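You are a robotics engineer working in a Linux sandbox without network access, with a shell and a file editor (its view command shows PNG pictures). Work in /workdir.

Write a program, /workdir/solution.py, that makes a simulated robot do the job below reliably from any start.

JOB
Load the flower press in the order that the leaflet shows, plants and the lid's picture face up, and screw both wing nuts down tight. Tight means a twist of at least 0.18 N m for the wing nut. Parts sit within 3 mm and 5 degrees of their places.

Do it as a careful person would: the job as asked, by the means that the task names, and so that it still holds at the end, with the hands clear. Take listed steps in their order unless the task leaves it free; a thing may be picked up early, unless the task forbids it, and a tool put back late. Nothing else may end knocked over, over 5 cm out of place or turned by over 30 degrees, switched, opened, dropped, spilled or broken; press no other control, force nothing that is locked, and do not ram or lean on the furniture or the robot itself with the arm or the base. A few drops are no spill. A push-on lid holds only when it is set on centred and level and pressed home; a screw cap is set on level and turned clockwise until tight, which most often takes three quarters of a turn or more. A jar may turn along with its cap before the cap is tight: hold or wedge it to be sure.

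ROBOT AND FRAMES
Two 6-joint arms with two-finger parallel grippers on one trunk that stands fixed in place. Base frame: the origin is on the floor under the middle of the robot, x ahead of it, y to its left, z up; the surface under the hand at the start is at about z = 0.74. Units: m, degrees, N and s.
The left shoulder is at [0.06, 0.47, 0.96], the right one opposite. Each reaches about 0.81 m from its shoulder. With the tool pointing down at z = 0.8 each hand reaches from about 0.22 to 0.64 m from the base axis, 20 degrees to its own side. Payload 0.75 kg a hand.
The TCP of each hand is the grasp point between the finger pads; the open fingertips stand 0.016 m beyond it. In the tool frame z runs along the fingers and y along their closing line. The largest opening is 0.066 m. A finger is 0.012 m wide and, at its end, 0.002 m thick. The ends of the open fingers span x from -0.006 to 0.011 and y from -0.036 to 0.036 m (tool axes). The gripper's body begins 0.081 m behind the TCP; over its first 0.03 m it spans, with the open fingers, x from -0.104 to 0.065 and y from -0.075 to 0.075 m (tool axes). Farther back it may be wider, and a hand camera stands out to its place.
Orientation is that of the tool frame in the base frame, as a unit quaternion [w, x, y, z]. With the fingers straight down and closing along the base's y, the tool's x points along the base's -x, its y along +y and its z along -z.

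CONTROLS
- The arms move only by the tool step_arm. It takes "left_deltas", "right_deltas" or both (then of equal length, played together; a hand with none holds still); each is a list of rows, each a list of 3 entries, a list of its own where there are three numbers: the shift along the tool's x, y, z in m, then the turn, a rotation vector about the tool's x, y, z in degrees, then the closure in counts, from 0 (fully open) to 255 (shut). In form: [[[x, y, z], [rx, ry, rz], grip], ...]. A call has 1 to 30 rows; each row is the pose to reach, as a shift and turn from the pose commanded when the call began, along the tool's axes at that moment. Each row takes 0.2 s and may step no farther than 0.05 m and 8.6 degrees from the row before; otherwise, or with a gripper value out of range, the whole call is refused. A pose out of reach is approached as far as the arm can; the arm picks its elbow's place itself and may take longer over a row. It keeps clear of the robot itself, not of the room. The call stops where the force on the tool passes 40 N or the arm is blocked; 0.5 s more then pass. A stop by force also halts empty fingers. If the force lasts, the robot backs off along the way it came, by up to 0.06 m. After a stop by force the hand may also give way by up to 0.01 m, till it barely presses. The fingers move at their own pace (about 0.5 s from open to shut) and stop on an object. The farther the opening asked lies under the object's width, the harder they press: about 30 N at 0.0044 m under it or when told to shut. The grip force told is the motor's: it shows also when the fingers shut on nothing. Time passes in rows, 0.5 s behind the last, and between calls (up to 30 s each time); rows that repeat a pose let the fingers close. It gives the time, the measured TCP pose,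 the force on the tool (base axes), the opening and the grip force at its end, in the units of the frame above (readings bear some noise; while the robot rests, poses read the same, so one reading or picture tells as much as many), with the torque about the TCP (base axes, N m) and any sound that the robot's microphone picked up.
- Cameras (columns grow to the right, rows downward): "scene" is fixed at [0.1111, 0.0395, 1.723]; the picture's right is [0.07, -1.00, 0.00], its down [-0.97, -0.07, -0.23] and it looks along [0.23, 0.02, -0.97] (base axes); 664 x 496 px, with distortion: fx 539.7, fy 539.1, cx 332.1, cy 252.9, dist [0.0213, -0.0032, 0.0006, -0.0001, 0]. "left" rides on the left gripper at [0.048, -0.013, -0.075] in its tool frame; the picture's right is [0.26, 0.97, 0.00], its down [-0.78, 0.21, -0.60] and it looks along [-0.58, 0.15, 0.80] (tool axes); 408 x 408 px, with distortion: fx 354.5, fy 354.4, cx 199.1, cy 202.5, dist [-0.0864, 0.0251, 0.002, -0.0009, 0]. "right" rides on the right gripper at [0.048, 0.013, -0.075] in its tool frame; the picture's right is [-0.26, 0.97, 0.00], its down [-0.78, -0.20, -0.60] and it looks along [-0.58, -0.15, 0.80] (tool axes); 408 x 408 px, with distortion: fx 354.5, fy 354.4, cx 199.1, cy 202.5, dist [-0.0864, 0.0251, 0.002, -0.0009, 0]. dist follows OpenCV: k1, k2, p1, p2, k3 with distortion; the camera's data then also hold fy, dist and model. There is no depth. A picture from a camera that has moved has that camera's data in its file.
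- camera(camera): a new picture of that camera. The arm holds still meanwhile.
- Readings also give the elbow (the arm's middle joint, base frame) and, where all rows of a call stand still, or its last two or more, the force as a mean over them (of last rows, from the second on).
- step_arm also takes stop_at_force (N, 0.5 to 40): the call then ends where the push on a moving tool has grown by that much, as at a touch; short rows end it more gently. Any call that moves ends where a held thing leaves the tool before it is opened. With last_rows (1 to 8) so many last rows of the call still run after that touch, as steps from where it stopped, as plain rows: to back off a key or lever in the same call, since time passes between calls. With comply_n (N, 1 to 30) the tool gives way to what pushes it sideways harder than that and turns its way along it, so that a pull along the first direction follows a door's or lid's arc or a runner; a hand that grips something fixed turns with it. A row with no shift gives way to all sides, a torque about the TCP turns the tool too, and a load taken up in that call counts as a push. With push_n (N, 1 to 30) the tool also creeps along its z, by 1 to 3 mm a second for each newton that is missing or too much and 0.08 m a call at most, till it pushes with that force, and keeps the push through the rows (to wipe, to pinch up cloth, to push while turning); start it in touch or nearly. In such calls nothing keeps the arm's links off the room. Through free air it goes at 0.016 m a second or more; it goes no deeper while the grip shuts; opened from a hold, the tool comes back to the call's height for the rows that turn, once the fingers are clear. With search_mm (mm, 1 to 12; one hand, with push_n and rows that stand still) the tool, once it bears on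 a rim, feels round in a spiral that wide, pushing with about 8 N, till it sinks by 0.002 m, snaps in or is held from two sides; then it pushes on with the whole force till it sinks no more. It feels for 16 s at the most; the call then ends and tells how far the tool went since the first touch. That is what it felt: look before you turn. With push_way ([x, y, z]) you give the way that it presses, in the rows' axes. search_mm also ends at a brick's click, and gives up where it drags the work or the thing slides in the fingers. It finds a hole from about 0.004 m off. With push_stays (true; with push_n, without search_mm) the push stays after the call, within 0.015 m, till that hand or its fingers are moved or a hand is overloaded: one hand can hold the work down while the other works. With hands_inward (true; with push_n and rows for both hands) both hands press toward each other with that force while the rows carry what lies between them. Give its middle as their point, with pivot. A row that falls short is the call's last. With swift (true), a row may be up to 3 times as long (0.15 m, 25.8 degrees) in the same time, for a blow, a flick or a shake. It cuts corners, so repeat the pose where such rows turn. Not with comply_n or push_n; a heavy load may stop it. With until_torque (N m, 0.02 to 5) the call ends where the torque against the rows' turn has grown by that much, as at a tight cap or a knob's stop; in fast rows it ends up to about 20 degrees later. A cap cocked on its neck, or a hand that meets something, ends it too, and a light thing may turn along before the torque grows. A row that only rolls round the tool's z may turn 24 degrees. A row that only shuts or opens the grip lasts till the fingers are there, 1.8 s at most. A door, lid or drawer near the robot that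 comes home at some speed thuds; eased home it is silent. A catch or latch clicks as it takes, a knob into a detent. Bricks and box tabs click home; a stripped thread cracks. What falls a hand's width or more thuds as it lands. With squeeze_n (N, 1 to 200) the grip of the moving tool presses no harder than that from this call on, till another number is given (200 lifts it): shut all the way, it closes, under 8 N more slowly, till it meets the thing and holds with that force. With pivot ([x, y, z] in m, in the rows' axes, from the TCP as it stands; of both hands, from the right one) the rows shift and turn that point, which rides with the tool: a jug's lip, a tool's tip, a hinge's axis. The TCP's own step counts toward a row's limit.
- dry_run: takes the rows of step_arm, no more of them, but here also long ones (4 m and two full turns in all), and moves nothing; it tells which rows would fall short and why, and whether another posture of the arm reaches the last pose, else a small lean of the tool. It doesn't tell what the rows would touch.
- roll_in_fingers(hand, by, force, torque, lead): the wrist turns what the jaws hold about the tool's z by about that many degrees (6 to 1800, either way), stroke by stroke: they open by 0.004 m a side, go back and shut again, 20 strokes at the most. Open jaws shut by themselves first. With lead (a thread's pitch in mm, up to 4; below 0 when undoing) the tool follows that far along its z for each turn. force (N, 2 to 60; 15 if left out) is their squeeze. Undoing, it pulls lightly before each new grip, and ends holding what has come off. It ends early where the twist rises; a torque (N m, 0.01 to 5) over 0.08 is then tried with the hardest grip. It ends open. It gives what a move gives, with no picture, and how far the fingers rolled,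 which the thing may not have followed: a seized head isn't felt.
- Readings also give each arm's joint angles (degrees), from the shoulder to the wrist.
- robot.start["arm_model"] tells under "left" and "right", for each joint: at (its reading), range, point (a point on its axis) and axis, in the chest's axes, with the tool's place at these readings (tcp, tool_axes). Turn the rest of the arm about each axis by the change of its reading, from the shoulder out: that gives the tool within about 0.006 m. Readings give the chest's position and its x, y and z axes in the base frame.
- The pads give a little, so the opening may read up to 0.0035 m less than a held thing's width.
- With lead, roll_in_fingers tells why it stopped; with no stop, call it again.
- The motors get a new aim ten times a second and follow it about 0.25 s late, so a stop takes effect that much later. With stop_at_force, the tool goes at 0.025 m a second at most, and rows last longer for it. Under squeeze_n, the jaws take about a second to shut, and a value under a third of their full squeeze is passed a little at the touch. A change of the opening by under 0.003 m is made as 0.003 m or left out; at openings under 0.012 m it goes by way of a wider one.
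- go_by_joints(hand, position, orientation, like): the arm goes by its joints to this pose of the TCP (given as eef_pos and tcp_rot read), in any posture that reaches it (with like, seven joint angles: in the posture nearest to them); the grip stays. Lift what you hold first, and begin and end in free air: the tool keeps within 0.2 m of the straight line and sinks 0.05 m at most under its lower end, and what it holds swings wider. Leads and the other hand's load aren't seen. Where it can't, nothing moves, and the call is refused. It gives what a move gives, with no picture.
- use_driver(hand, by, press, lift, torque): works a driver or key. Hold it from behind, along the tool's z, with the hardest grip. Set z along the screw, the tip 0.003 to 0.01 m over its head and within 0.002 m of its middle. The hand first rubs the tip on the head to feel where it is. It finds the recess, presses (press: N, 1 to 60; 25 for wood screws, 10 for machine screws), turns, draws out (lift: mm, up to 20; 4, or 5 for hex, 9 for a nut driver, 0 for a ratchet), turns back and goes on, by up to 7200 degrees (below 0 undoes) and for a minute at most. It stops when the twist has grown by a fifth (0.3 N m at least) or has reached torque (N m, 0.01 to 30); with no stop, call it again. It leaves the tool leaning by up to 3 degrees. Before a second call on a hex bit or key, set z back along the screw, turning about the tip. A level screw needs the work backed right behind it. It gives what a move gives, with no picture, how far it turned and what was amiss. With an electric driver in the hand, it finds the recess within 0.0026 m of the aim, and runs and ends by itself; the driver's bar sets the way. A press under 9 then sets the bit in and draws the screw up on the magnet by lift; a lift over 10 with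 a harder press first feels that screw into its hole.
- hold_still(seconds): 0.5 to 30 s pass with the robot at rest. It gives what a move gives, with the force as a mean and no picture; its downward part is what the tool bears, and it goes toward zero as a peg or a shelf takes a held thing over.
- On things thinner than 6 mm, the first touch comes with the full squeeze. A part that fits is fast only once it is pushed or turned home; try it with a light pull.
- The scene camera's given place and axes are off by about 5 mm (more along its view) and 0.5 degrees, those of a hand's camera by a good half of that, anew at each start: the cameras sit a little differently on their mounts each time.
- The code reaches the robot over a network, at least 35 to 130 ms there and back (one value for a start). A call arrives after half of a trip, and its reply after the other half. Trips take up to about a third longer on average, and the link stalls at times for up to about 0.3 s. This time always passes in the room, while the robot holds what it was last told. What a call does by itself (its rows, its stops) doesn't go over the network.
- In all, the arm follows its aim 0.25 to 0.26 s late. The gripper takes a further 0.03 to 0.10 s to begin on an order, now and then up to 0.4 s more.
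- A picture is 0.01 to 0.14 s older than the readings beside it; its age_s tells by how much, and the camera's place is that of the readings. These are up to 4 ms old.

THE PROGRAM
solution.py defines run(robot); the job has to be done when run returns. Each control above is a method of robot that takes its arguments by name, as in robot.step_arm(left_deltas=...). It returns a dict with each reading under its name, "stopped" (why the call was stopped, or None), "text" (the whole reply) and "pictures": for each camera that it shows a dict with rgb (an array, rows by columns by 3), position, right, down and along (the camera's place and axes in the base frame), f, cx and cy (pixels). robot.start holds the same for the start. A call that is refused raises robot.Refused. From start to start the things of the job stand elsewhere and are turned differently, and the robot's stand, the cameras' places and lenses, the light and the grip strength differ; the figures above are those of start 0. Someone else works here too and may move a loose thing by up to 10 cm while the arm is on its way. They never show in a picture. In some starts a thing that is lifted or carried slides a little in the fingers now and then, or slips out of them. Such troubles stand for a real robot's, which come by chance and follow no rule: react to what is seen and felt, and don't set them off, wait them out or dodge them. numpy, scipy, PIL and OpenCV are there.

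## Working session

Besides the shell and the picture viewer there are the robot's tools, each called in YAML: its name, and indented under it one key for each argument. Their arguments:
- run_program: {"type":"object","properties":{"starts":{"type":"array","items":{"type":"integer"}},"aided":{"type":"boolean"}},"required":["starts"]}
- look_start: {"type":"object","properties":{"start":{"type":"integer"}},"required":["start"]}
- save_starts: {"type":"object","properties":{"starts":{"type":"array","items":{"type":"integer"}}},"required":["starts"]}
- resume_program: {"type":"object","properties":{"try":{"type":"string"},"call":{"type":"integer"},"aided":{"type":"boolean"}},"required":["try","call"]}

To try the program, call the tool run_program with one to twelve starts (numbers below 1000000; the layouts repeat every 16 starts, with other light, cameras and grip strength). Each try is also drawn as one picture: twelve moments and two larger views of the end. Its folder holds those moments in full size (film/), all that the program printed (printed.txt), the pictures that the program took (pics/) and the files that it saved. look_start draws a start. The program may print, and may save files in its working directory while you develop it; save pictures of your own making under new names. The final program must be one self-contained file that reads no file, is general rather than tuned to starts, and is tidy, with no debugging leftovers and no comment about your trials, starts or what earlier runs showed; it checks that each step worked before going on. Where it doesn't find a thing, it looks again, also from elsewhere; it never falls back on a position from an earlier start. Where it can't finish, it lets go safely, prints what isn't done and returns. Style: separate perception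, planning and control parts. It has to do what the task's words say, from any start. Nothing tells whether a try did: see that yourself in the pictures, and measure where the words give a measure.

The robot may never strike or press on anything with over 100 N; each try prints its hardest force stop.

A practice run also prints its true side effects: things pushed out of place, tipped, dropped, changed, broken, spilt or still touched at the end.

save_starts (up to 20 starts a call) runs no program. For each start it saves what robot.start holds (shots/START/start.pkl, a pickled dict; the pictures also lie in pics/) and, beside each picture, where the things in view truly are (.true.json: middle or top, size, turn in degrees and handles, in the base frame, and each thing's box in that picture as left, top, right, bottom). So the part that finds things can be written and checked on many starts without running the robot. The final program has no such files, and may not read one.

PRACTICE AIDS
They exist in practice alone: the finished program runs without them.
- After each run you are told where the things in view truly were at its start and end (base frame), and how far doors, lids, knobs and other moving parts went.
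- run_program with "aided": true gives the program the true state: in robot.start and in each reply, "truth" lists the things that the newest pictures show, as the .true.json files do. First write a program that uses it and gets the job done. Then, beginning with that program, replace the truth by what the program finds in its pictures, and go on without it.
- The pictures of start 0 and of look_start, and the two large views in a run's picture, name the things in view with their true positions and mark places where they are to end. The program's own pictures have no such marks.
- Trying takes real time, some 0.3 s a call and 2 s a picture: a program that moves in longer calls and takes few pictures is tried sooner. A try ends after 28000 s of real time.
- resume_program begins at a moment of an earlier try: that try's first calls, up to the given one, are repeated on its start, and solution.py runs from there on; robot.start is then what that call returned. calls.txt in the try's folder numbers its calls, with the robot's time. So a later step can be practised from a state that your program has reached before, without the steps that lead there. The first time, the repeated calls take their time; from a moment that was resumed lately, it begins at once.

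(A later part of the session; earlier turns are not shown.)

```bash
cd /workdir; wc -l src/*.py; cat dev/build.sh; cat src/00_head.py src/10_shapes.py
```

```text
   209 src/00_head.py
   268 src/10_shapes.py
   367 src/20_belief.py
   198 src/30_find.py
   290 src/40_scene.py
   138 src/50_plan.py
    93 src/55_plan_plates.py
   235 src/57_plan_nuts.py
   196 src/70_control.py
   194 src/80_skills.py
   272 src/90_job.py
  2460 total
#!/bin/bash
# usage: build.sh [extra dev files...]
cd /workdir; cat src/*.py "$@" > solution.py; python3 -c "import ast;ast.parse(open('/workdir/solution.py').read())" && wc -l solution.py
"""Load the flower press as its leaflet shows and screw both wing nuts tight.

Parts of this file: geometry, the known shapes, perception, planning, control, and the job itself.
Lengths are in metres and angles in radians, unless a name or a comment says otherwise.
"""
import copy
import heapq
import itertools

import cv2
import numpy as np
from scipy.spatial import ConvexHull
from scipy.spatial.transform import Rotation

MM = 0.001
DEG = np.pi / 180
SIDES = ("left", "right")
OTHER = {"left": "right", "right": "left"}
UP = np.array([0.0, 0.0, 1.0])


class Trouble(Exception):
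    """A step did not work out."""


class Stopped(Trouble):
    """A move was ended early by the robot."""


# ======================================================================================================
# Geometry: a pose is a 4 x 4 matrix; a twist is a shift and a turn about the pose's own origin
# ======================================================================================================

def unit(v):
    return v / (np.linalg.norm(v, axis=-1, keepdims=True) + 1e-12)


def rotation(v):
    """Rotation matrix of a rotation vector."""
    x, y, z = v
    angle = (x * x + y * y + z * z) ** 0.5 + 1e-12
    k = np.array([[0, -z, y], [z, 0, -x], [-y, x, 0]]) / angle
    return np.eye(3) + np.sin(angle) * k + (1 - np.cos(angle)) * k @ k


def rotation_vector(matrix):
    return Rotation.from_matrix(matrix).as_rotvec()


def frame(axes=None, origin=(0, 0, 0)):
    pose = np.eye(4)
    if axes is not None:
        pose[:3, :3] = axes
    pose[:3, 3] = origin
    return pose


def shift(x=0.0, y=0.0, z=0.0):
    return frame(origin=(x, y, z))


def turn(x=0.0, y=0.0, z=0.0):
    return frame(rotation((x, y, z)))


def inverse(pose):
    return frame(pose[:3, :3].T, -pose[:3, :3].T @ pose[:3, 3])


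def apply(pose, points):
    return np.asarray(points) @ pose[:3, :3].T + pose[:3, 3]


def nudged(pose, twist):
    return frame(rotation(twist[3:]) @ pose[:3, :3], pose[:3, 3] + twist[:3])


def twist_to(goal, pose):
    return np.r_[goal[:3, 3] - pose[:3, 3], rotation_vector(goal[:3, :3] @ pose[:3, :3].T)]


def twists_from(pose, poses):
    return np.c_[poses[:, :3, 3] - pose[:3, 3], Rotation.from_matrix(poses[:, :3, :3] @ pose[:3, :3].T).as_rotvec()]


def raised(pose, height):
    return shift(z=height) @ pose


def heading(pose):
    return np.arctan2(pose[1, 0], pose[0, 0])


def slant(pose):
    return np.arccos(np.clip(pose[2, 2], -1, 1))


def wrapped(angle, period=2 * np.pi):
    return (angle + period / 2) % period - period / 2


def angle_about(axis, start, end):
    """The turn about a unit axis that brings one direction nearest to another."""
    return np.arctan2(axis @ np.cross(start, end), start @ end - (axis @ start) * (axis @ end))


def squared_up(matrix):
    u, _, vt = np.linalg.svd(matrix)
    return u @ vt


def spread(lengths, angles):
    """Standard deviations of a twist, from millimetres and degrees."""
    return np.r_[np.broadcast_to(lengths, 3) * MM, np.broadcast_to(angles, 3) * DEG]


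DOWN = turn(y=np.pi)


class Kinematics:
    """One arm as its motors read it: waist, shoulder, elbow, forearm roll, wrist pitch, wrist roll."""

    JOINTS = [0, 1, 3, 4, 5, 6]

    def __init__(self, model, chest):
        self.zero = np.radians(model["at"])[self.JOINTS]
        self.limits = np.radians(model["range"])[self.JOINTS].T + [[3 * DEG], [-3 * DEG]]
        self.axes = unit(np.array(model["axis"])[self.JOINTS])
        self.points = np.array(model["point"])[self.JOINTS] + chest
        self.tool = frame(squared_up(np.transpose(model["tool_axes"])), np.add(model["tcp"], chest))
        self.shoulder, elbow, wrist = self.points[[1, 2, 4]]
        self.upper, self.fore = np.linalg.norm(elbow - self.shoulder), np.linalg.norm(wrist - elbow)
        self.wrist_in_tool = apply(inverse(self.tool), wrist)
        self.big_zero = self.zero[:3] - self._big_joints(wrist)

    def chain(self, q):
        """The tool's pose, and a point on each joint's axis with that axis."""
        axes, origin = np.eye(3), np.zeros(3)
        points, directions = [], []
        for axis, point, angle in zip(self.axes, self.points, q - self.zero):
            points.append(axes @ point + origin)
            directions.append(axes @ axis)
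            axes = axes @ rotation(axis * angle)
            origin = points[-1] - axes @ point
        return frame(axes, origin) @ self.tool, np.array(points), np.array(directions)

    def forward(self, q):
        return self.chain(q)[0]

    def jacobian(self, q):
        tool, points, axes = self.chain(q)
        return np.c_[np.cross(axes, tool[:3, 3] - points), axes].T

    def refined(self, q, tool):
        """Joint angles that agree both with rounded angles and with a rounded tool pose."""
        weight = 1 / spread(0.05, 0.05)
        jacobian = self.jacobian(q) * weight[:, None]
        miss = twist_to(tool, self.forward(q)) * weight
        return q + np.linalg.solve(jacobian.T @ jacobian + np.eye(6) / (0.05 * DEG) ** 2, jacobian.T @ miss)

    def read(self, reply, side):
        w, x, y, z = reply[side + "_tcp_rot"]
        tool = frame(Rotation.from_quat([x, y, z, w]).as_matrix(), reply[side + "_eef_pos"])
        return self.refined(np.radians(reply[side + "_joint angles"])[self.JOINTS], tool)

    def load(self, q):
        """Rough torque of the arm's own weight on each joint, in N m."""
        tool, points, axes = self.chain(q)
        centres = np.array([(points[1] + points[2]) / 2, points[3], apply(tool, (-0.01, 0, -0.11))])
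        weights = np.array([[0, 0, 0], [8, 7, 8], [0, 7, 8], [0, 0, 8], [0, 0, 8], [0, 0, 8]])
        levers = weights @ centres - weights.sum(1)[:, None] * points
        return axes[:, 1] * levers[:, 0] - axes[:, 0] * levers[:, 1]

    def stretch(self, tool):
        return np.linalg.norm(apply(tool, self.wrist_in_tool) - self.shoulder) / (self.upper + self.fore)

    def _big_joints(self, wrist):
        x, y, z = wrist - self.shoulder
        cosine = (x * x + y * y + z * z - self.upper ** 2 - self.fore ** 2) / (2 * self.upper * self.fore)
        bend = np.arccos(np.clip(cosine, -1, 1))
        lean = np.arctan2(np.hypot(x, y), z) - np.arctan2(self.fore * np.sin(bend),
                                                          self.upper + self.fore * np.cos(bend))
        return np.array([self.axes[0, 2] * np.arctan2(y, x), lean, bend])

    def posture(self, tool):
        """Joint angles for a tool pose, elbow up and wrist bent down; limits are not looked at."""
        q = self.zero.copy()
        q[:3] = self.big_zero + self._big_joints(apply(tool, self.wrist_in_tool))
        rest = tool[:3, :3] @ self.tool[:3, :3].T
        for axis, angle in zip(self.axes[:3], q - self.zero):
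            rest = rotation(-axis * angle) @ rest
        roll, pitch, spin = self.axes[3:]
        bend = angle_about(pitch, roll, spin)
        by_pitch = np.sign(bend) * np.arccos(np.clip(roll @ rest @ spin, -1, 1)) - bend
        by_roll = angle_about(roll, rotation(pitch * by_pitch) @ spin, rest @ spin)
        rest = rotation(-pitch * by_pitch) @ rotation(-roll * by_roll) @ rest
        q[3:] = wrapped(q[3:] + [by_roll, by_pitch, angle_about(spin, pitch, rest @ pitch)])
        return q

    def strain(self, q):
        """How awkward a posture is: a nearly straight arm is unsteady, and a wrist near its limits is short of room."""
        return (35 * DEG / (q[2] - self.big_zero[2])) ** 2 + (20 * DEG / q[4]) ** 2 + (q[5] / (150 * DEG)) ** 4

    def comfortable(self, q, margin=0.0):
        """Whether a posture keeps clear of the joints' limits, of full stretch and of a straight wrist."""
        room = margin * DEG * np.array([2, 2, 5, 5, 5, 8])
        inside = np.all(q > self.limits[0] + room) and np.all(q < self.limits[1] - room)
        bent = q[2] - self.big_zero[2] > 16 * DEG + room[2] and q[4] > 12 * DEG + room[4]
        return bool(inside and bent and abs(q[3]) < 125 * DEG - room[3])


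# ======================================================================================================
# Shapes of the things and of the robot
# ======================================================================================================

WORK_MIDDLE = np.array([0.45, 0.1])
TABLE_Z = 0.740
BOARD_Z = 0.746
REST_Z = 0.755
BASE_Z = 0.758
BOLT_Z = 0.792
HOLES = np.array([[-0.076, 0, 0], [0.076, 0, 0]])
HOLE_RADIUS = 0.0035
PLATE_LENGTH, PLATE_WIDTH = 0.180, 0.056
OPEN_GAP = 0.0661
FINGERTIP = np.array([0.0038, 0, 0.016])


class Solid:
    """A convex body, given by its corners."""

    def __init__(self, corners):
        self.corners = np.array(corners, float)
        faces = np.unique(ConvexHull(self.corners).equations.round(5), axis=0)
        self.normals, self.offsets = faces[:, :3], faces[:, 3]
        start, end = np.transpose(list(itertools.combinations(self.corners, 2)), (1, 0, 2))
        long = np.linalg.norm(end - start, axis=1) > 0.04
        self.skin = np.vstack([self.corners] + [(start + share * (end - start))[long] for share in (0.25, 0.5, 0.75)])

    def distance(self, points):
        return (points @ self.normals.T + self.offsets).max(-1)

    def hides(self, eye, points, margin):
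        rate = (points - eye) @ self.normals.T
        meets = (margin - self.normals @ eye - self.offsets) / np.where(rate == 0, 1e-12, rate)
        enters, leaves = np.where(rate < 0, meets, 0).max(1), np.where(rate >= 0, meets, 1).min(1)
        return (enters > 0) & (enters < leaves)


def box(x, y, z):
    return Solid(list(itertools.product(x, y, z)))


def ring(radius, count, z=0.0):
    angles = np.arange(count) * 2 * np.pi / count
    return np.c_[radius * np.cos(angles), radius * np.sin(angles), np.full(count, z)]


def between(start, end, fractions):
    return np.asarray(start) + np.outer(fractions, np.subtract(end, start))


class Slab:
    """A flat oblong. Its origin is the middle of its top face, with x along its length."""

    SWELL = 0.1  # by so many pixels its edges are seen too far out

    def __init__(self, length, width, thickness, holes=False, corner=0.003, side_share=0.0):
        self.length, self.width, self.thickness, self.side_share = length, width, thickness, side_share
        self.solids = [box((-length / 2, length / 2), (-width / 2, width / 2), (-thickness, 0))]
        points, normals = [], []
        for normal, out, run in zip(ring(1, 4), [length / 2, width / 2] * 2, [width / 2, length / 2] * 2):
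            steps = np.linspace(corner - run, run - corner, int(2 * run / max(0.004, corner / 2)))
            points.append(out * normal + np.outer(steps, np.cross(UP, normal)))
            normals.append(np.tile(normal, (len(steps), 1)))
        for hole in HOLES if holes else ():
            points.append(hole + ring(HOLE_RADIUS, 12))
            normals.append(-ring(1, 12))
        self.edge = np.concatenate([np.full(len(p), i) for i, p in enumerate(points)])
        self.points, self.normals = np.vstack(points), np.vstack(normals)
        self.border = (self.points - min(0.004, width / 8) * self.normals)[self.edge < 4]
        self.rim = np.vstack([self.points[self.edge < 4][::2], self.solids[0].corners])

    def outline(self, eye, reach):
        """Points, tangents and edge numbers of the top face, with the face on the tangents' left.

        A thin side face moves the edge that is seen down by side_share of it; with None, such edges are left
        out. So are holes, while the search for edges reaches farther (reach, as an angle) than their radius.
        """
        points = self.points.copy()
        facing = ((eye - points) * self.normals).sum(1) > 0
        keep = (self.edge < 4) | (reach * np.linalg.norm(eye - points, axis=1) < 0.8 * HOLE_RADIUS)
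        if self.side_share is None:
            keep &= ~facing
        else:
            points[facing, 2] -= self.side_share * self.thickness
        return points[keep], np.cross(UP, self.normals[keep]), self.edge[keep]

    @staticmethod
    def contrast(profiles, inside):
        """Edge strength: how fast the colour leaves that of the face, the first departure counting most."""
        away = np.linalg.norm(profiles - inside, axis=2)
        change = np.linalg.norm(profiles[:, 2:] - profiles[:, :-2], axis=2)
        before = np.pad(away, ((0, 0), (3, 0)), "edge")[:, :change.shape[1]]
        return change, (away[:, 2:] > away[:, :-2]) / (1 + (before / (20 + 0.2 * np.linalg.norm(inside))) ** 2)


class Block(Slab):
    """A wooden slab that is told from the dark board by its whole silhouette, whatever lies on it."""

    SWELL = -0.5

    def __init__(self, length, width, thickness):
        super().__init__(length, width, thickness, side_share=1.0)

    @staticmethod
    def contrast(profiles, inside):
        """Edge strength: the last fall of the colour's warmth."""
        level = profiles[..., 0] - profiles[..., 2]
        beyond = np.pad(level, ((0, 0), (0, 4)), "edge")[:, 6:] - level.min(1, keepdims=True)
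        return level[:, :-2] - level[:, 2:], 1 / (1 + (beyond / 12) ** 2)


class Fingers:
    """The edges of the open fingers that a hand's own camera sees, in the tool frame."""

    SWELL = 0.0
    # x, distance outside the pad and z of: the tip's two ends, the far edge's end, the outer edge's ends (mm)
    NEARER = [(9.5, 0, 19.0), (-3.6, 0, 19.7), (-7.2, 0, -25), (15.7, 10.8, -15), (7.86, 2, 16)]
    FARTHER = [(9.5, 0, 15.4), (-1.39, 0, 15.42), (-9.8, 0, -25), (15.7, 10.14, -15), (8.11, 2, 16)]

    def __init__(self, side, gap):
        points, tangents = [], []
        for sign in (-1, 1):
            corners = np.array(self.NEARER if (sign < 0) == (side == "left") else self.FARTHER) * MM
            a, b, c, d, e = (corners + [0, gap / 2, 0]) * [1, sign, 1]
            for start, end, fractions in ((a, b, np.linspace(0.25, 0.75, 8)), (b, c, np.linspace(0.06, 0.9, 16)),
                                          (d, e, np.linspace(0.2, 0.85, 14))):
                points.append(between(start, end, fractions))
                tangents.append(np.tile(sign * unit(end - start), (len(fractions), 1)))
        self.edge = np.concatenate([np.full(len(p), i) for i, p in enumerate(points)])
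        self.points, self.tangents = np.vstack(points), np.vstack(tangents)
        self.border, self.solids = self.points, []

    def outline(self, eye, reach):
        return self.points, self.tangents, self.edge

    @staticmethod
    def contrast(profiles, inside):
        """Edge strength: the first rise from black."""
        level = profiles.max(2)
        return level[:, 2:] - level[:, :-2], 15 / (15 + np.maximum.accumulate(level, 1)[:, :-2])


def redness(colours):
    """From 0 to 1: how surely colours belong to a wing nut."""
    red, green, blue = np.moveaxis(colours, -1, 0)
    return np.clip(((red - np.maximum(green, blue) - 0.6 * np.abs(green - blue)) / (red + green + 25) - 0.1) / 0.3, 0, 1)


class WingNut:
    """A wing nut. Its origin is the middle of its underside, with z along the bore and x along the wings."""

    SWELL = 0.0
    HUB = (8.0, 7.2, 12.1)  # radius at the foot and at the top, and height (mm)
    WING = [(6.5, 2), (12.8, 2.8), (18.9, 10.3), (20, 14), (18.8, 19.2), (15.5, 21), (10.8, 20.3), (5.9, 12)]
    WING_THICKNESS = 3.5
    TIPS = np.array([[-0.020, 0, 0.014], [0.020, 0, 0.014]])

    def __init__(self):
        foot, top, height = np.array(self.HUB) * MM
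        wing = np.array([(x, y * self.WING_THICKNESS / 2, z) for x, z in self.WING for y in (-1, 1)]) * MM
        self.solids = [Solid(np.r_[ring(foot, 20), ring(top, 20, height)]), Solid(wing), Solid(wing * [-1, 1, 1])]
        self.corners = np.vstack([solid.corners for solid in self.solids])
        self.border = np.array([solid.corners.mean(0) for solid in self.solids])
        self.rim, self.middle = self.corners, np.array([0, 0, 0.010])

    def outline(self, eye, reach):
        """Points, tangents and part numbers of the silhouette."""
        sight = unit(self.middle - eye)
        across = unit(np.cross(sight, np.eye(3)[np.abs(sight).argmin()]))
        points, tangents, edge = [], [], []
        for number, solid in enumerate(self.solids):
            rays = solid.corners - eye
            flat = rays @ np.c_[across, np.cross(across, sight)] / (rays @ sight)[:, None]
            loop = solid.corners[ConvexHull(flat).vertices]
            runs = np.roll(loop, -1, 0) - loop
            ends = np.cumsum(np.linalg.norm(runs, axis=1))
            marks = np.arange(0.5 * MM, ends[-1], 1.2 * MM)
            run = np.searchsorted(ends, marks)
            rim = loop[run] + runs[run] + unit(runs[run]) * (marks - ends[run])[:, None]
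            free = ~hidden([(other, np.eye(4)) for other in self.solids if other is not solid], eye,
                           2 * rim - eye, 0.6 * MM)
            points.append(rim[free])
            tangents.append(unit(runs[run])[free])
            edge.append(np.full(free.sum(), number))
        return np.vstack(points), np.vstack(tangents), np.concatenate(edge)

    @staticmethod
    def contrast(profiles, inside):
        """Edge strength: the fall of redness."""
        level = redness(profiles)
        return 60 * (level[:, :-2] - level[:, 2:]), 1.0


NUT = WingNut()
BOARD = Slab(0.4692, 0.3594, BOARD_Z - TABLE_Z, corner=0.02, side_share=None)
BASE = Block(0.200, 0.064, BASE_Z - BOARD_Z)
REST = Slab(0.120, 0.028, REST_Z - BOARD_Z)
PLATES = {"card": Slab(PLATE_LENGTH, PLATE_WIDTH, 0.004, holes=True),
          "pansy": Slab(PLATE_LENGTH, PLATE_WIDTH, 0.002, holes=True, side_share=0.35),
          "fern": Slab(PLATE_LENGTH, PLATE_WIDTH, 0.002, holes=True, side_share=0.35),
          "lid": Slab(PLATE_LENGTH, PLATE_WIDTH, 0.012, holes=True)}
LEAFLET_ORDER = ("card", "pansy", "card", "fern", "card", "lid")

# The kit, in the frame of the base's top face: x along the base, y toward the leaflet
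BOARD_PLACE = shift(0, -0.050, BOARD_Z - BASE_Z)
REST_PLACES = [shift(x, y, REST_Z - BASE_Z) for x in (-0.115, 0.115) for y in (-0.175, -0.087, 0.085)]
BOLTS = [Solid(hole + np.r_[ring(0.0025, 6), ring(0.0025, 6, BOLT_Z - BASE_Z)]) for hole in HOLES]
LEAFLET = Solid([(x, y, z + TABLE_Z - BASE_Z) for x in (-0.21, 0.21)
                 for y, z in ((0.1385, 0), (0.332, 0.265), (0.40, 0))])

# The gripper, in the tool frame; the y of a finger counts from its pad
FINGER = Solid([(x, y, z) for xs, back, z in (((-0.002, 0.0095), 0.002, 0.016), ((-0.019, 0.027), 0.027, -0.081))
                for x in xs for y in (0, back)])
PALM = [box((-0.030, 0.030), (-0.075, 0.075), (-0.111, -0.081)), box((-0.104, 0), (-0.025, 0.025), (-0.13, -0.081)),
        box((0.03, 0.07), (-0.035, 0.035), (-0.115, -0.068)), box((-0.05, 0.05), (-0.04, 0.04), (-0.23, -0.11))]
LINK = box((-0.055, 0.055), (-0.05, 0.05), (-0.03, 0.33))
TRUNK = [(solid, np.eye(4)) for solid in [box((-0.3, 0.18), (-0.7, 0.7), (0.6, 0.835))]
         + [box((-0.1, 0.2), (y - 0.11, y + 0.11), (0.6, 0.955)) for y in (-0.47, 0.47)]]
CAMERA_MOUNTS = {"left": frame(rotation((-0.54367, -0.4187, 1.26389)), (0.0483, -0.0126, -0.0748)),
                 "right": frame(rotation((-0.44817, -0.58213, 1.75979)), (0.0481, 0.0127, -0.0749))}


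def gripper_parts(tool, gap):
    """The solids of a gripper, each with its pose."""
    finger = shift(y=gap / 2)
    return [(FINGER, tool @ finger), (FINGER, tool @ np.diag([1, -1, 1, 1]) @ finger)] + [(s, tool) for s in PALM]


def link_parts(kinematics, q):
    """The solids of the upper arm and the forearm, each with its pose."""
    _, points, axes = kinematics.chain(q)
    parts = []
    for start, end in (points[[1, 2]], points[[2, 4]]):
        along = unit(end - start)
        parts.append((LINK, frame(np.c_[np.cross(axes[1], along), axes[1], along], start)))
    return parts


def hidden(parts, eye, points, margin=MM):
    """Which points the parts hide from an eye."""
    behind = np.zeros(len(points), bool)
    for solid, pose in parts:
        back = inverse(pose)
        behind |= solid.hides(apply(back, eye), apply(back, points), margin)
    return behind


def floor(slabs, points, margin=0.0):
    """The height of what lies under each point, of slabs with their poses that are taken as larger by a margin."""
    heights = np.full(len(points), TABLE_Z)
    for shape, pose in slabs:
        local = apply(inverse(pose), points)
        over = np.all(np.abs(local[:, :2]) < np.array([shape.length, shape.width]) / 2 + margin, 1)
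        heights = np.where(over, np.maximum(heights, points[:, 2] - local[:, 2] / pose[2, 2]), heights)
    return heights


def skin(parts):
    """Points spread over the parts."""
    return np.vstack([apply(pose, solid.skin) for solid, pose in parts])


def clearance(parts, points):
    """How near the points come to the parts; less than zero inside them."""
    return min((solid.distance(apply(inverse(pose), points)).min() for solid, pose in parts), default=1.0)
```

```bash
cd /workdir; cat src/70_control.py src/80_skills.py
```

```text
# ======================================================================================================
# Control: moving soft arms, and taking pictures
# ======================================================================================================

class Arm:
    """Drives one arm so that its readings come to wanted values, in spite of sag and friction."""

    FRICTION = np.array([0.25, 0.7, 0.45, 0.15, 0.2, 0.25]) * DEG
    SAG = np.array([0, -0.146, -0.18, 0, 0, 0]) * DEG  # for each N m of load
    ROWS = 24

    def __init__(self, rig, side):
        self.rig, self.side, self.hand = rig, side, rig.scene.hands[side]
        self.kinematics = self.hand.kinematics
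        self.closure, self.bias = 0, np.zeros(6)
        self.command = self.kinematics.forward(self.hand.q)

    def _lead(self, q, way):
        return self.SAG * self.kinematics.load(q) + self.FRICTION * way + self.bias

    def send(self, poses, **options):
        """One call through these commanded poses."""
        steps = [inverse(self.command) @ pose for pose in poses]
        rows = [[step[:3, 3].round(6).tolist(), np.degrees(rotation_vector(step[:3, :3])).round(4).tolist(),
                 self.closure] for step in steps]
        reply = self.rig.call("step_arm", **{self.side + "_deltas": rows}, **options)
        self.command = poses[-1]
        if reply["stopped"]:
            self.command, self.bias = self.kinematics.forward(self.hand.q), np.zeros(6)
            raise Stopped("the %s arm was %s" % (self.side, reply["stopped"]))
        if "out of reach" in reply["text"]:
            self.command = self.kinematics.forward(self.hand.q + self._lead(self.hand.q, 0))
            raise Trouble("the %s arm fell short of a pose" % self.side)

    def play(self, poses, **options):
        """Go through commanded poses, with steps put in where they lie far apart, and come to rest."""
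        rows, before = [], self.command
        for pose in poses:
            step = twist_to(pose, before)
            count = int(max(np.linalg.norm(step[:3]) / 0.045, np.linalg.norm(step[3:]) / (8 * DEG))) + 1
            rows += [nudged(before, step * i / count) for i in range(1, count + 1)]
            before = pose
        rows.append(before)
        for first in range(0, len(rows), self.ROWS):
            self.send(rows[first:first + self.ROWS], **options)

    def follow(self, path, learn=True, **options):
        """Go through postures, and learn from where the arm comes to rest.

        A joint that has to turn is led by its friction; one that has not is left slack, so that it sticks.
        """
        poses, before, way = [], self.hand.q, np.zeros(6)
        for q in path:
            way = np.clip(way + (q - before) / (0.02 * DEG), -1, 1)
            poses.append(self.kinematics.forward(q + self._lead(q, way)))
            before = q
        self.play(poses, **options)
        if learn:
            short = np.clip(before - self.hand.q, -3 * DEG, 3 * DEG)
            self.bias += np.where(np.abs(short) > self.FRICTION, 0.8, 0.45) * short

    def sweep(self, stops):
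        """Go to postures in turn, with all joints turning evenly."""
        path, start = [], self.hand.q
        for end in stops:
            length = np.linalg.norm(self.kinematics.forward(end)[:3, 3] - self.kinematics.forward(start)[:3, 3])
            path += list(between(start, end, eased(2 + max(length / 0.025, np.linalg.norm(end - start) / (5 * DEG)))))
            start = end
        self.follow(path)

    def travel(self, goal):
        """Go to a posture by a free way."""
        self.sweep(Room(self.rig.scene, self.side).route(goal))

    def postures(self, tools):
        path = [self.hand.posture(tool, margin=-1.0) for tool in tools]
        if any(q is None for q in path):
            raise Trouble("the %s arm cannot reach" % self.side)
        return path

    def go_to(self, tool):
        """Take the tool to a true pose by a free way."""
        self.travel(self.postures([tool])[0])

    def move(self, tool, pace=0.008):
        """Take the tool straight to a true pose, by about pace metres a row."""
        start = self.hand.pose()
        step = twist_to(tool, start)
        count = 1 + max(np.linalg.norm(step[:3]) / pace, np.linalg.norm(step[3:]) / (4 * DEG))
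        self.follow(self.postures([nudged(start, step * share) for share in eased(count)]))

    def settle(self, tool, within=1.2 * MM):
        """Go slowly to a true pose nearby, and again while friction leaves the tool short of it."""
        for _ in range(4):
            self.move(tool, 0.003)
            error = twist_to(tool, self.hand.pose())
            if np.linalg.norm(error[:3]) < within and np.linalg.norm(error[3:]) < 2 * DEG:
                return

    def rise(self, height=0.05):
        """Take the tool up, and toward the shoulder as far as its reach asks for that."""
        tool = self.hand.pose()
        inward = unit((self.kinematics.shoulder - tool[:3, 3]) * [1, 1, 0])
        goals = [frame(origin=height * (UP + share * inward)) @ tool for share in (0, 0.1, 0.3, 0.6)]
        self.move(next((goal for goal in goals if self.hand.posture(goal, margin=-0.5) is not None), goals[-1]))

    def swing(self, angle, end, rate, push=0.0, **options):
        """Turn the tool clockwise about the upright through the fingertips, while they go to an end point.

        With a push, the tool is told to stand that much lower than it can.
        """
        start, end = raised(self.hand.pose(), -push), end - push * UP
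        pivot, count = apply(start, FINGERTIP), int(abs(angle) / rate) + 1
        self.follow(self.postures([frame(origin=pivot + (end - pivot) * share) @ turn(z=-angle * share)
                                   @ frame(origin=-pivot) @ start for share in np.arange(1, count + 1) / count]),
                    learn=False, **options)

    def roll(self, angle):
        """Turn the command clockwise about the upright through the fingertips, and come to rest."""
        pivot = apply(self.command, FINGERTIP)
        axis = self.as_commanded(np.r_[0, 0, 0, -UP])[3:]
        self.send([frame(origin=pivot) @ turn(*axis * angle) @ frame(origin=-pivot) @ self.command] * 3)

    def twist(self):
        """The torque with which the work resists a clockwise turn, the wrist's friction included."""
        return self.rig.reply[self.side + "_ft_torque"][2]

    def as_commanded(self, twist):
        """The change of the command that truly moves the tool by this twist."""
        q = self.hand.q
        true = self.kinematics.jacobian(self.hand.true_joints(q))
        return self.kinematics.jacobian(q) @ np.linalg.solve(true, twist)

    def slide(self, offset, pace=0.004, **options):
        """Shift the command without turning it, which disturbs the arm least."""
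        step = np.r_[self.as_commanded(np.r_[offset, 0, 0, 0])[:3], 0, 0, 0]
        self.play([nudged(self.command, step * share) for share in eased(1 + np.linalg.norm(offset) / pace)], **options)

    def home_in(self, tool, points, within=0.35 * MM):
        """Come down on a true pose until some points of the tool frame stand right over their places.

        Friction leaves the joints the same way behind after the same approach, so each approach corrects the last.
        """
        outward = unit((tool[:3, 3] - self.kinematics.shoulder) * [1, 1, 0])
        aside = 0.005 * outward + 0.009 * np.cross(UP, outward)
        approach = [aside + 0.016 * UP] * 2 + [0.4 * aside + 0.016 * UP] + [h * UP for h in (0.016, 0.012, 0.007, 0.003, 0.001, 0)]
        for attempt in range(10):
            error = twist_to(tool, self.hand.pose())
            misses = apply(tool, points) - apply(self.hand.pose(), points)
            if attempt and np.linalg.norm(misses[:, :2], axis=1).max() < within * (1 + 0.1 * attempt) \
                    and np.abs(misses[:, 2]).max() < 0.0015 * (1 + 0.1 * attempt):
                return
            turning = np.abs(misses - misses.mean(0)).max(0) > np.array([0.5, 0.5, 2.5]) * within
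            if not turning.any() and np.linalg.norm(error[3:]) < DEG:
                error = np.r_[misses.mean(0), 0, 0, 0]
            change = self.as_commanded(error * (1.0 if np.abs(misses).max() > 1.5 * MM else 0.65))
            goal = nudged(self.command, change * (1 if error[3:].any() else [1, 1, 1, 0, 0, 0]))
            if error[3:].any():
                self.play([raised(self.command, 0.012), raised(goal, 0.016)])
            self.play([frame(origin=offset) @ goal for offset in [0.012 * UP] + approach])

    def set_gap(self, gap, squeeze=200):
        """Open or shut the fingers; with a gap of 0 they hold what they meet with this force."""
        self.closure = int(np.clip(round((OPEN_GAP - gap) / (0.2615 * MM)), 0, 255))
        self.send([self.command] * 3, squeeze_n=squeeze)


def eased(count):
    """Shares of a way, for about that many rows that start and end gently."""
    shares = np.arange(1, int(count) + 1) / int(count)
    return shares * shares * (3 - 2 * shares)


class Rig:
    """The robot: passes calls on and keeps the scene's hands in step with the readings."""

    def __init__(self, robot):
        self.robot, self.scene, self.reply = robot, Scene(robot.start), robot.start
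        self.arms = {side: Arm(self, side) for side in SIDES}

    def call(self, name, **arguments):
        try:
            self.reply = getattr(self.robot, name)(**arguments)
        except self.robot.Refused as refusal:
            raise Trouble("%s was refused: %s" % (name, refusal))
        for side, hand in self.scene.hands.items():
            hand.moved_to(hand.kinematics.read(self.reply, side), self.reply[side + "_finger_gap"])
        return self.reply

    def view(self, name):
        return View(self.robot.camera(camera=name)["pictures"][name], self.scene.cameras[name])

    def look(self, name, **options):
        return self.scene.register(self.view(name), **options)


# ======================================================================================================
# Control II: skills, each of which looks whether it has worked
# ======================================================================================================

SQUEEZE = {"card": 7, "pansy": 4, "fern": 4, "lid": 20, "nut": 15, "hardest": 200}  # N
NUDGE = spread((1.5, 1.5, 0.05), (0.05, 0.05, 0.8))  # how far a lying thing may move unseen
SLIP = spread(1.2, 2)  # and a held one
STILL = np.zeros(6)


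class Worker:
    """Looks around, and takes things up and puts them down."""

    def __init__(self, robot):
        self.rig = Rig(robot)
        self.scene, self.arms = self.rig.scene, self.rig.arms
        self.origins = {}  # for each hand that holds something, the tool's pose at which it may let go

    def watch(self, cameras, doubts):
        self.scene.follow([self.rig.view(name) for name in cameras], doubts)

    def park(self, side):
        goal = parking_posture(self.scene, side)
        if np.abs(goal - self.arms[side].hand.q).max() > 4 * DEG:
            self.arms[side].travel(goal)

    def face(self, side, points, distances, elevations, liking=None):
        """Bring a hand's camera to a place from which it sees some points. Tells whether there is such a place."""
        goal = viewpoint(Room(self.scene, side), points, distances, elevations, liking)
        if goal is not None:
            self.arms[side].travel(goal)
        return goal is not None

    def find_kit(self):
        """Look for the kit from the scene camera, and else from the hands."""
        for camera in ("scene",) + SIDES:
            if camera in SIDES:
                self.face(camera, ring(0.3, 12, BOARD_Z) + [*WORK_MIDDLE, 0], (0.45, 0.5, 0.55), (55, 65, 75))
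            view = self.rig.view(camera)
            if self.scene.find_kit(view):
                self.scene.find_resting_plates(self.scene.sight(view))
            if camera in SIDES:
                self.park(camera)
            if self.scene.board:
                return
        raise Trouble("the flower press is not to be seen")

    def survey(self, scatter=0.0):
        """Find everything afresh, from several places; scatter shifts these places at random."""
        scene, sights = self.scene, []

        def look(camera):
            view = self.rig.view(camera)
            if scene.register(view) or not scene.vague(view.camera):
                sights.append(scene.sight(view))

        for side in SIDES:
            self.park(side)
        if not scene.board:
            self.find_kit()
        look("scene")
        for side in SIDES:
            for points, distances, elevations in survey_views(scene, side, scatter):
                if self.face(side, points, distances, elevations):
                    look(side)
            self.park(side)
        scene.find_press(sights)
        if len(scene.stack) < len(LEAFLET_ORDER):
            scene.find_plates(sights)
        scene.find_nuts(sights)

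    def examine(self, nut):
        """Look at a nut closely, from two sides."""
        spot = apply(nut.pose(), NUT.middle)
        side = min(SIDES, key=lambda side: self.scene.hands[side].distance(spot))
        self.park(OTHER[side])
        sights = []

        def apart(camera):
            return sum(-0.5 * abs(np.arccos(camera[:3, 2] @ sight.to_camera[2, :3] * 0.999) - 0.8) for sight in sights)

        for elevations in ((35, 45), (45, 60, 75)):
            if (self.face(side, spot + ring(0.02, 8), (0.17, 0.21, 0.26), elevations, apart)
                    or self.face(side, spot + ring(0.02, 8), (0.3, 0.36), (35, 50, 65), apart)):
                view = self.rig.view(side)
                self.scene.register(view, without=[nut])
                sights.append(self.scene.sight(view))
        self.scene.examine_nut(nut, sights)
        self.rig.look(side)

    def review_press(self, side):
        """Stand back and find the press again, which may have turned or slid."""
        scene = self.scene
        self.face(side, apply(scene.base.pose(), BASE.rim), (0.26, 0.32, 0.38), (45, 60))
        views = [self.rig.view(camera) for camera in (side, "scene")]
        for view in views:
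            scene.register(view, without=scene.press())
        if not scene.find_press([scene.sight(view) for view in views]):
            raise Trouble("the press is not where it was")

    def reach_for(self, thing, grip):
        """Bring the open fingers around a thing, looking at it on the way down."""
        arm, moving = self.arms[grip.side], self.scene.base if thing.holder else thing
        self.park(OTHER[grip.side])
        arm.go_to(raised(thing.pose() @ grip.tool, 0.045))
        arm.set_gap(min(grip.width + LEEWAY, OPEN_GAP))
        self.watch([grip.side, "scene"], {moving: NUDGE})
        arm.move(raised(thing.pose() @ grip.tool, 0.020))
        self.watch([grip.side], {moving: 0.3 * NUDGE})
        arm.move(raised(thing.pose() @ grip.tool, 0.005), 0.004)
        arm.settle(thing.pose() @ grip.tool)
        self.rig.look(grip.side)

    def clasp(self, grip, squeeze):
        self.origins[grip.side] = self.arms[grip.side].hand.pose()
        self.arms[grip.side].set_gap(0, squeeze)
        self.check_hold(grip)

    def check_hold(self, grip):
        if abs(self.arms[grip.side].hand.gap - grip.width) > 0.004:
            raise Trouble("the %s hand does not hold what it should" % grip.side)

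    def let_go(self, grip):
        self.arms[grip.side].set_gap(min(grip.width + 0.016, OPEN_GAP))
        self.origins.pop(grip.side, None)

    def take(self, thing, grip):
        """Lift a loose thing, and see how it sits in the fingers."""
        arm = self.arms[grip.side]
        self.reach_for(thing, grip)
        self.clasp(grip, SQUEEZE[thing.kind])
        thing.put(thing.pose(), spread(2, 6) if thing.kind == "nut" else spread(1.5, 2), arm.hand)
        self.rig.look(grip.side)
        arm.rise(0.045)
        self.check_hold(grip)
        self.watch([grip.side], {thing: SLIP})

    def set_down(self, thing, grip):
        """Lower a held thing until it touches the floor at its goal, and leave it there."""
        arm = self.arms[grip.side]
        arm.go_to(raised(grip.goal @ inverse(thing.local()), 0.04))
        self.check_hold(grip)
        self.watch([grip.side], {thing: SLIP})
        tool = raised(grip.goal @ inverse(thing.local()), MM)
        arm.move(raised(tool, 0.008))
        arm.settle(tool, 2 * MM)
        self.let_go(grip)
        thing.put(grip.goal, spread(3, 10) if thing.kind == "nut" else spread((2, 2, 0.3), (0.3, 0.2, 1.5)))
        arm.rise()
        arm.set_gap(OPEN_GAP)

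    def hold_over_bolts(self, thing, grip, place, bores):
        """Bring the bores of a held thing right over the bolts, while the other hand watches.

        The place is the thing's pose in the base's frame when it is level with the bolts' tips.
        """
        scene, arm, cameras = self.scene, self.arms[grip.side], [OTHER[grip.side], grip.side]

        def tool(height):
            return raised(scene.base.pose() @ place, height) @ inverse(thing.local())

        if np.linalg.norm((tool(0) - arm.hand.pose())[:3, 3]) > 0.02:
            arm.go_to(tool(0.02))
            if not self.face(cameras[0], *watching_view(thing, scene.base.pose() @ place)):
                raise Trouble("the bolts cannot be watched")
        self.check_hold(grip)
        self.watch(cameras, {scene.base: NUDGE, thing: SLIP})
        arm.move(tool(0.007))
        for attempt in range(6):
            arm.home_in(tool(0.0035), apply(thing.local(), bores))
            self.watch(cameras, {thing: 0.25 * SLIP})
            if np.abs(self.misses(thing, place, bores)[:, :2]).max() < (0.5 + 0.1 * attempt) * MM:
                return
        raise Trouble("the %s does not come to rest over the bolts" % thing.kind)

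    def misses(self, thing, place, bores):
        return apply(inverse(self.scene.base.pose()) @ thing.pose(), bores) - apply(place, bores)

    def recover(self):
        """Put back whatever is in the hands, open them and take them up."""
        for side, arm in self.arms.items():
            origin = self.origins.pop(side, None)
            steps = [arm.rise, lambda: arm.go_to(raised(origin, 0.04)), lambda: arm.move(raised(origin, 0.002), 0.004)]
            away = origin is not None and np.linalg.norm((origin - arm.hand.pose())[:3, 3]) > 0.008
            opened = arm.hand.gap + 0.016 if arm.hand.gap > 0.003 else 0.0
            steps = steps * bool(away and opened) + [lambda: arm.set_gap(opened), arm.rise, lambda: arm.set_gap(OPEN_GAP)]
            for step in steps:
                try:
                    step()
                except Trouble as trouble:
                    print("While letting go:", trouble)
            self.scene.pieces = [thing for thing in self.scene.pieces if thing.holder is not arm.hand]
```

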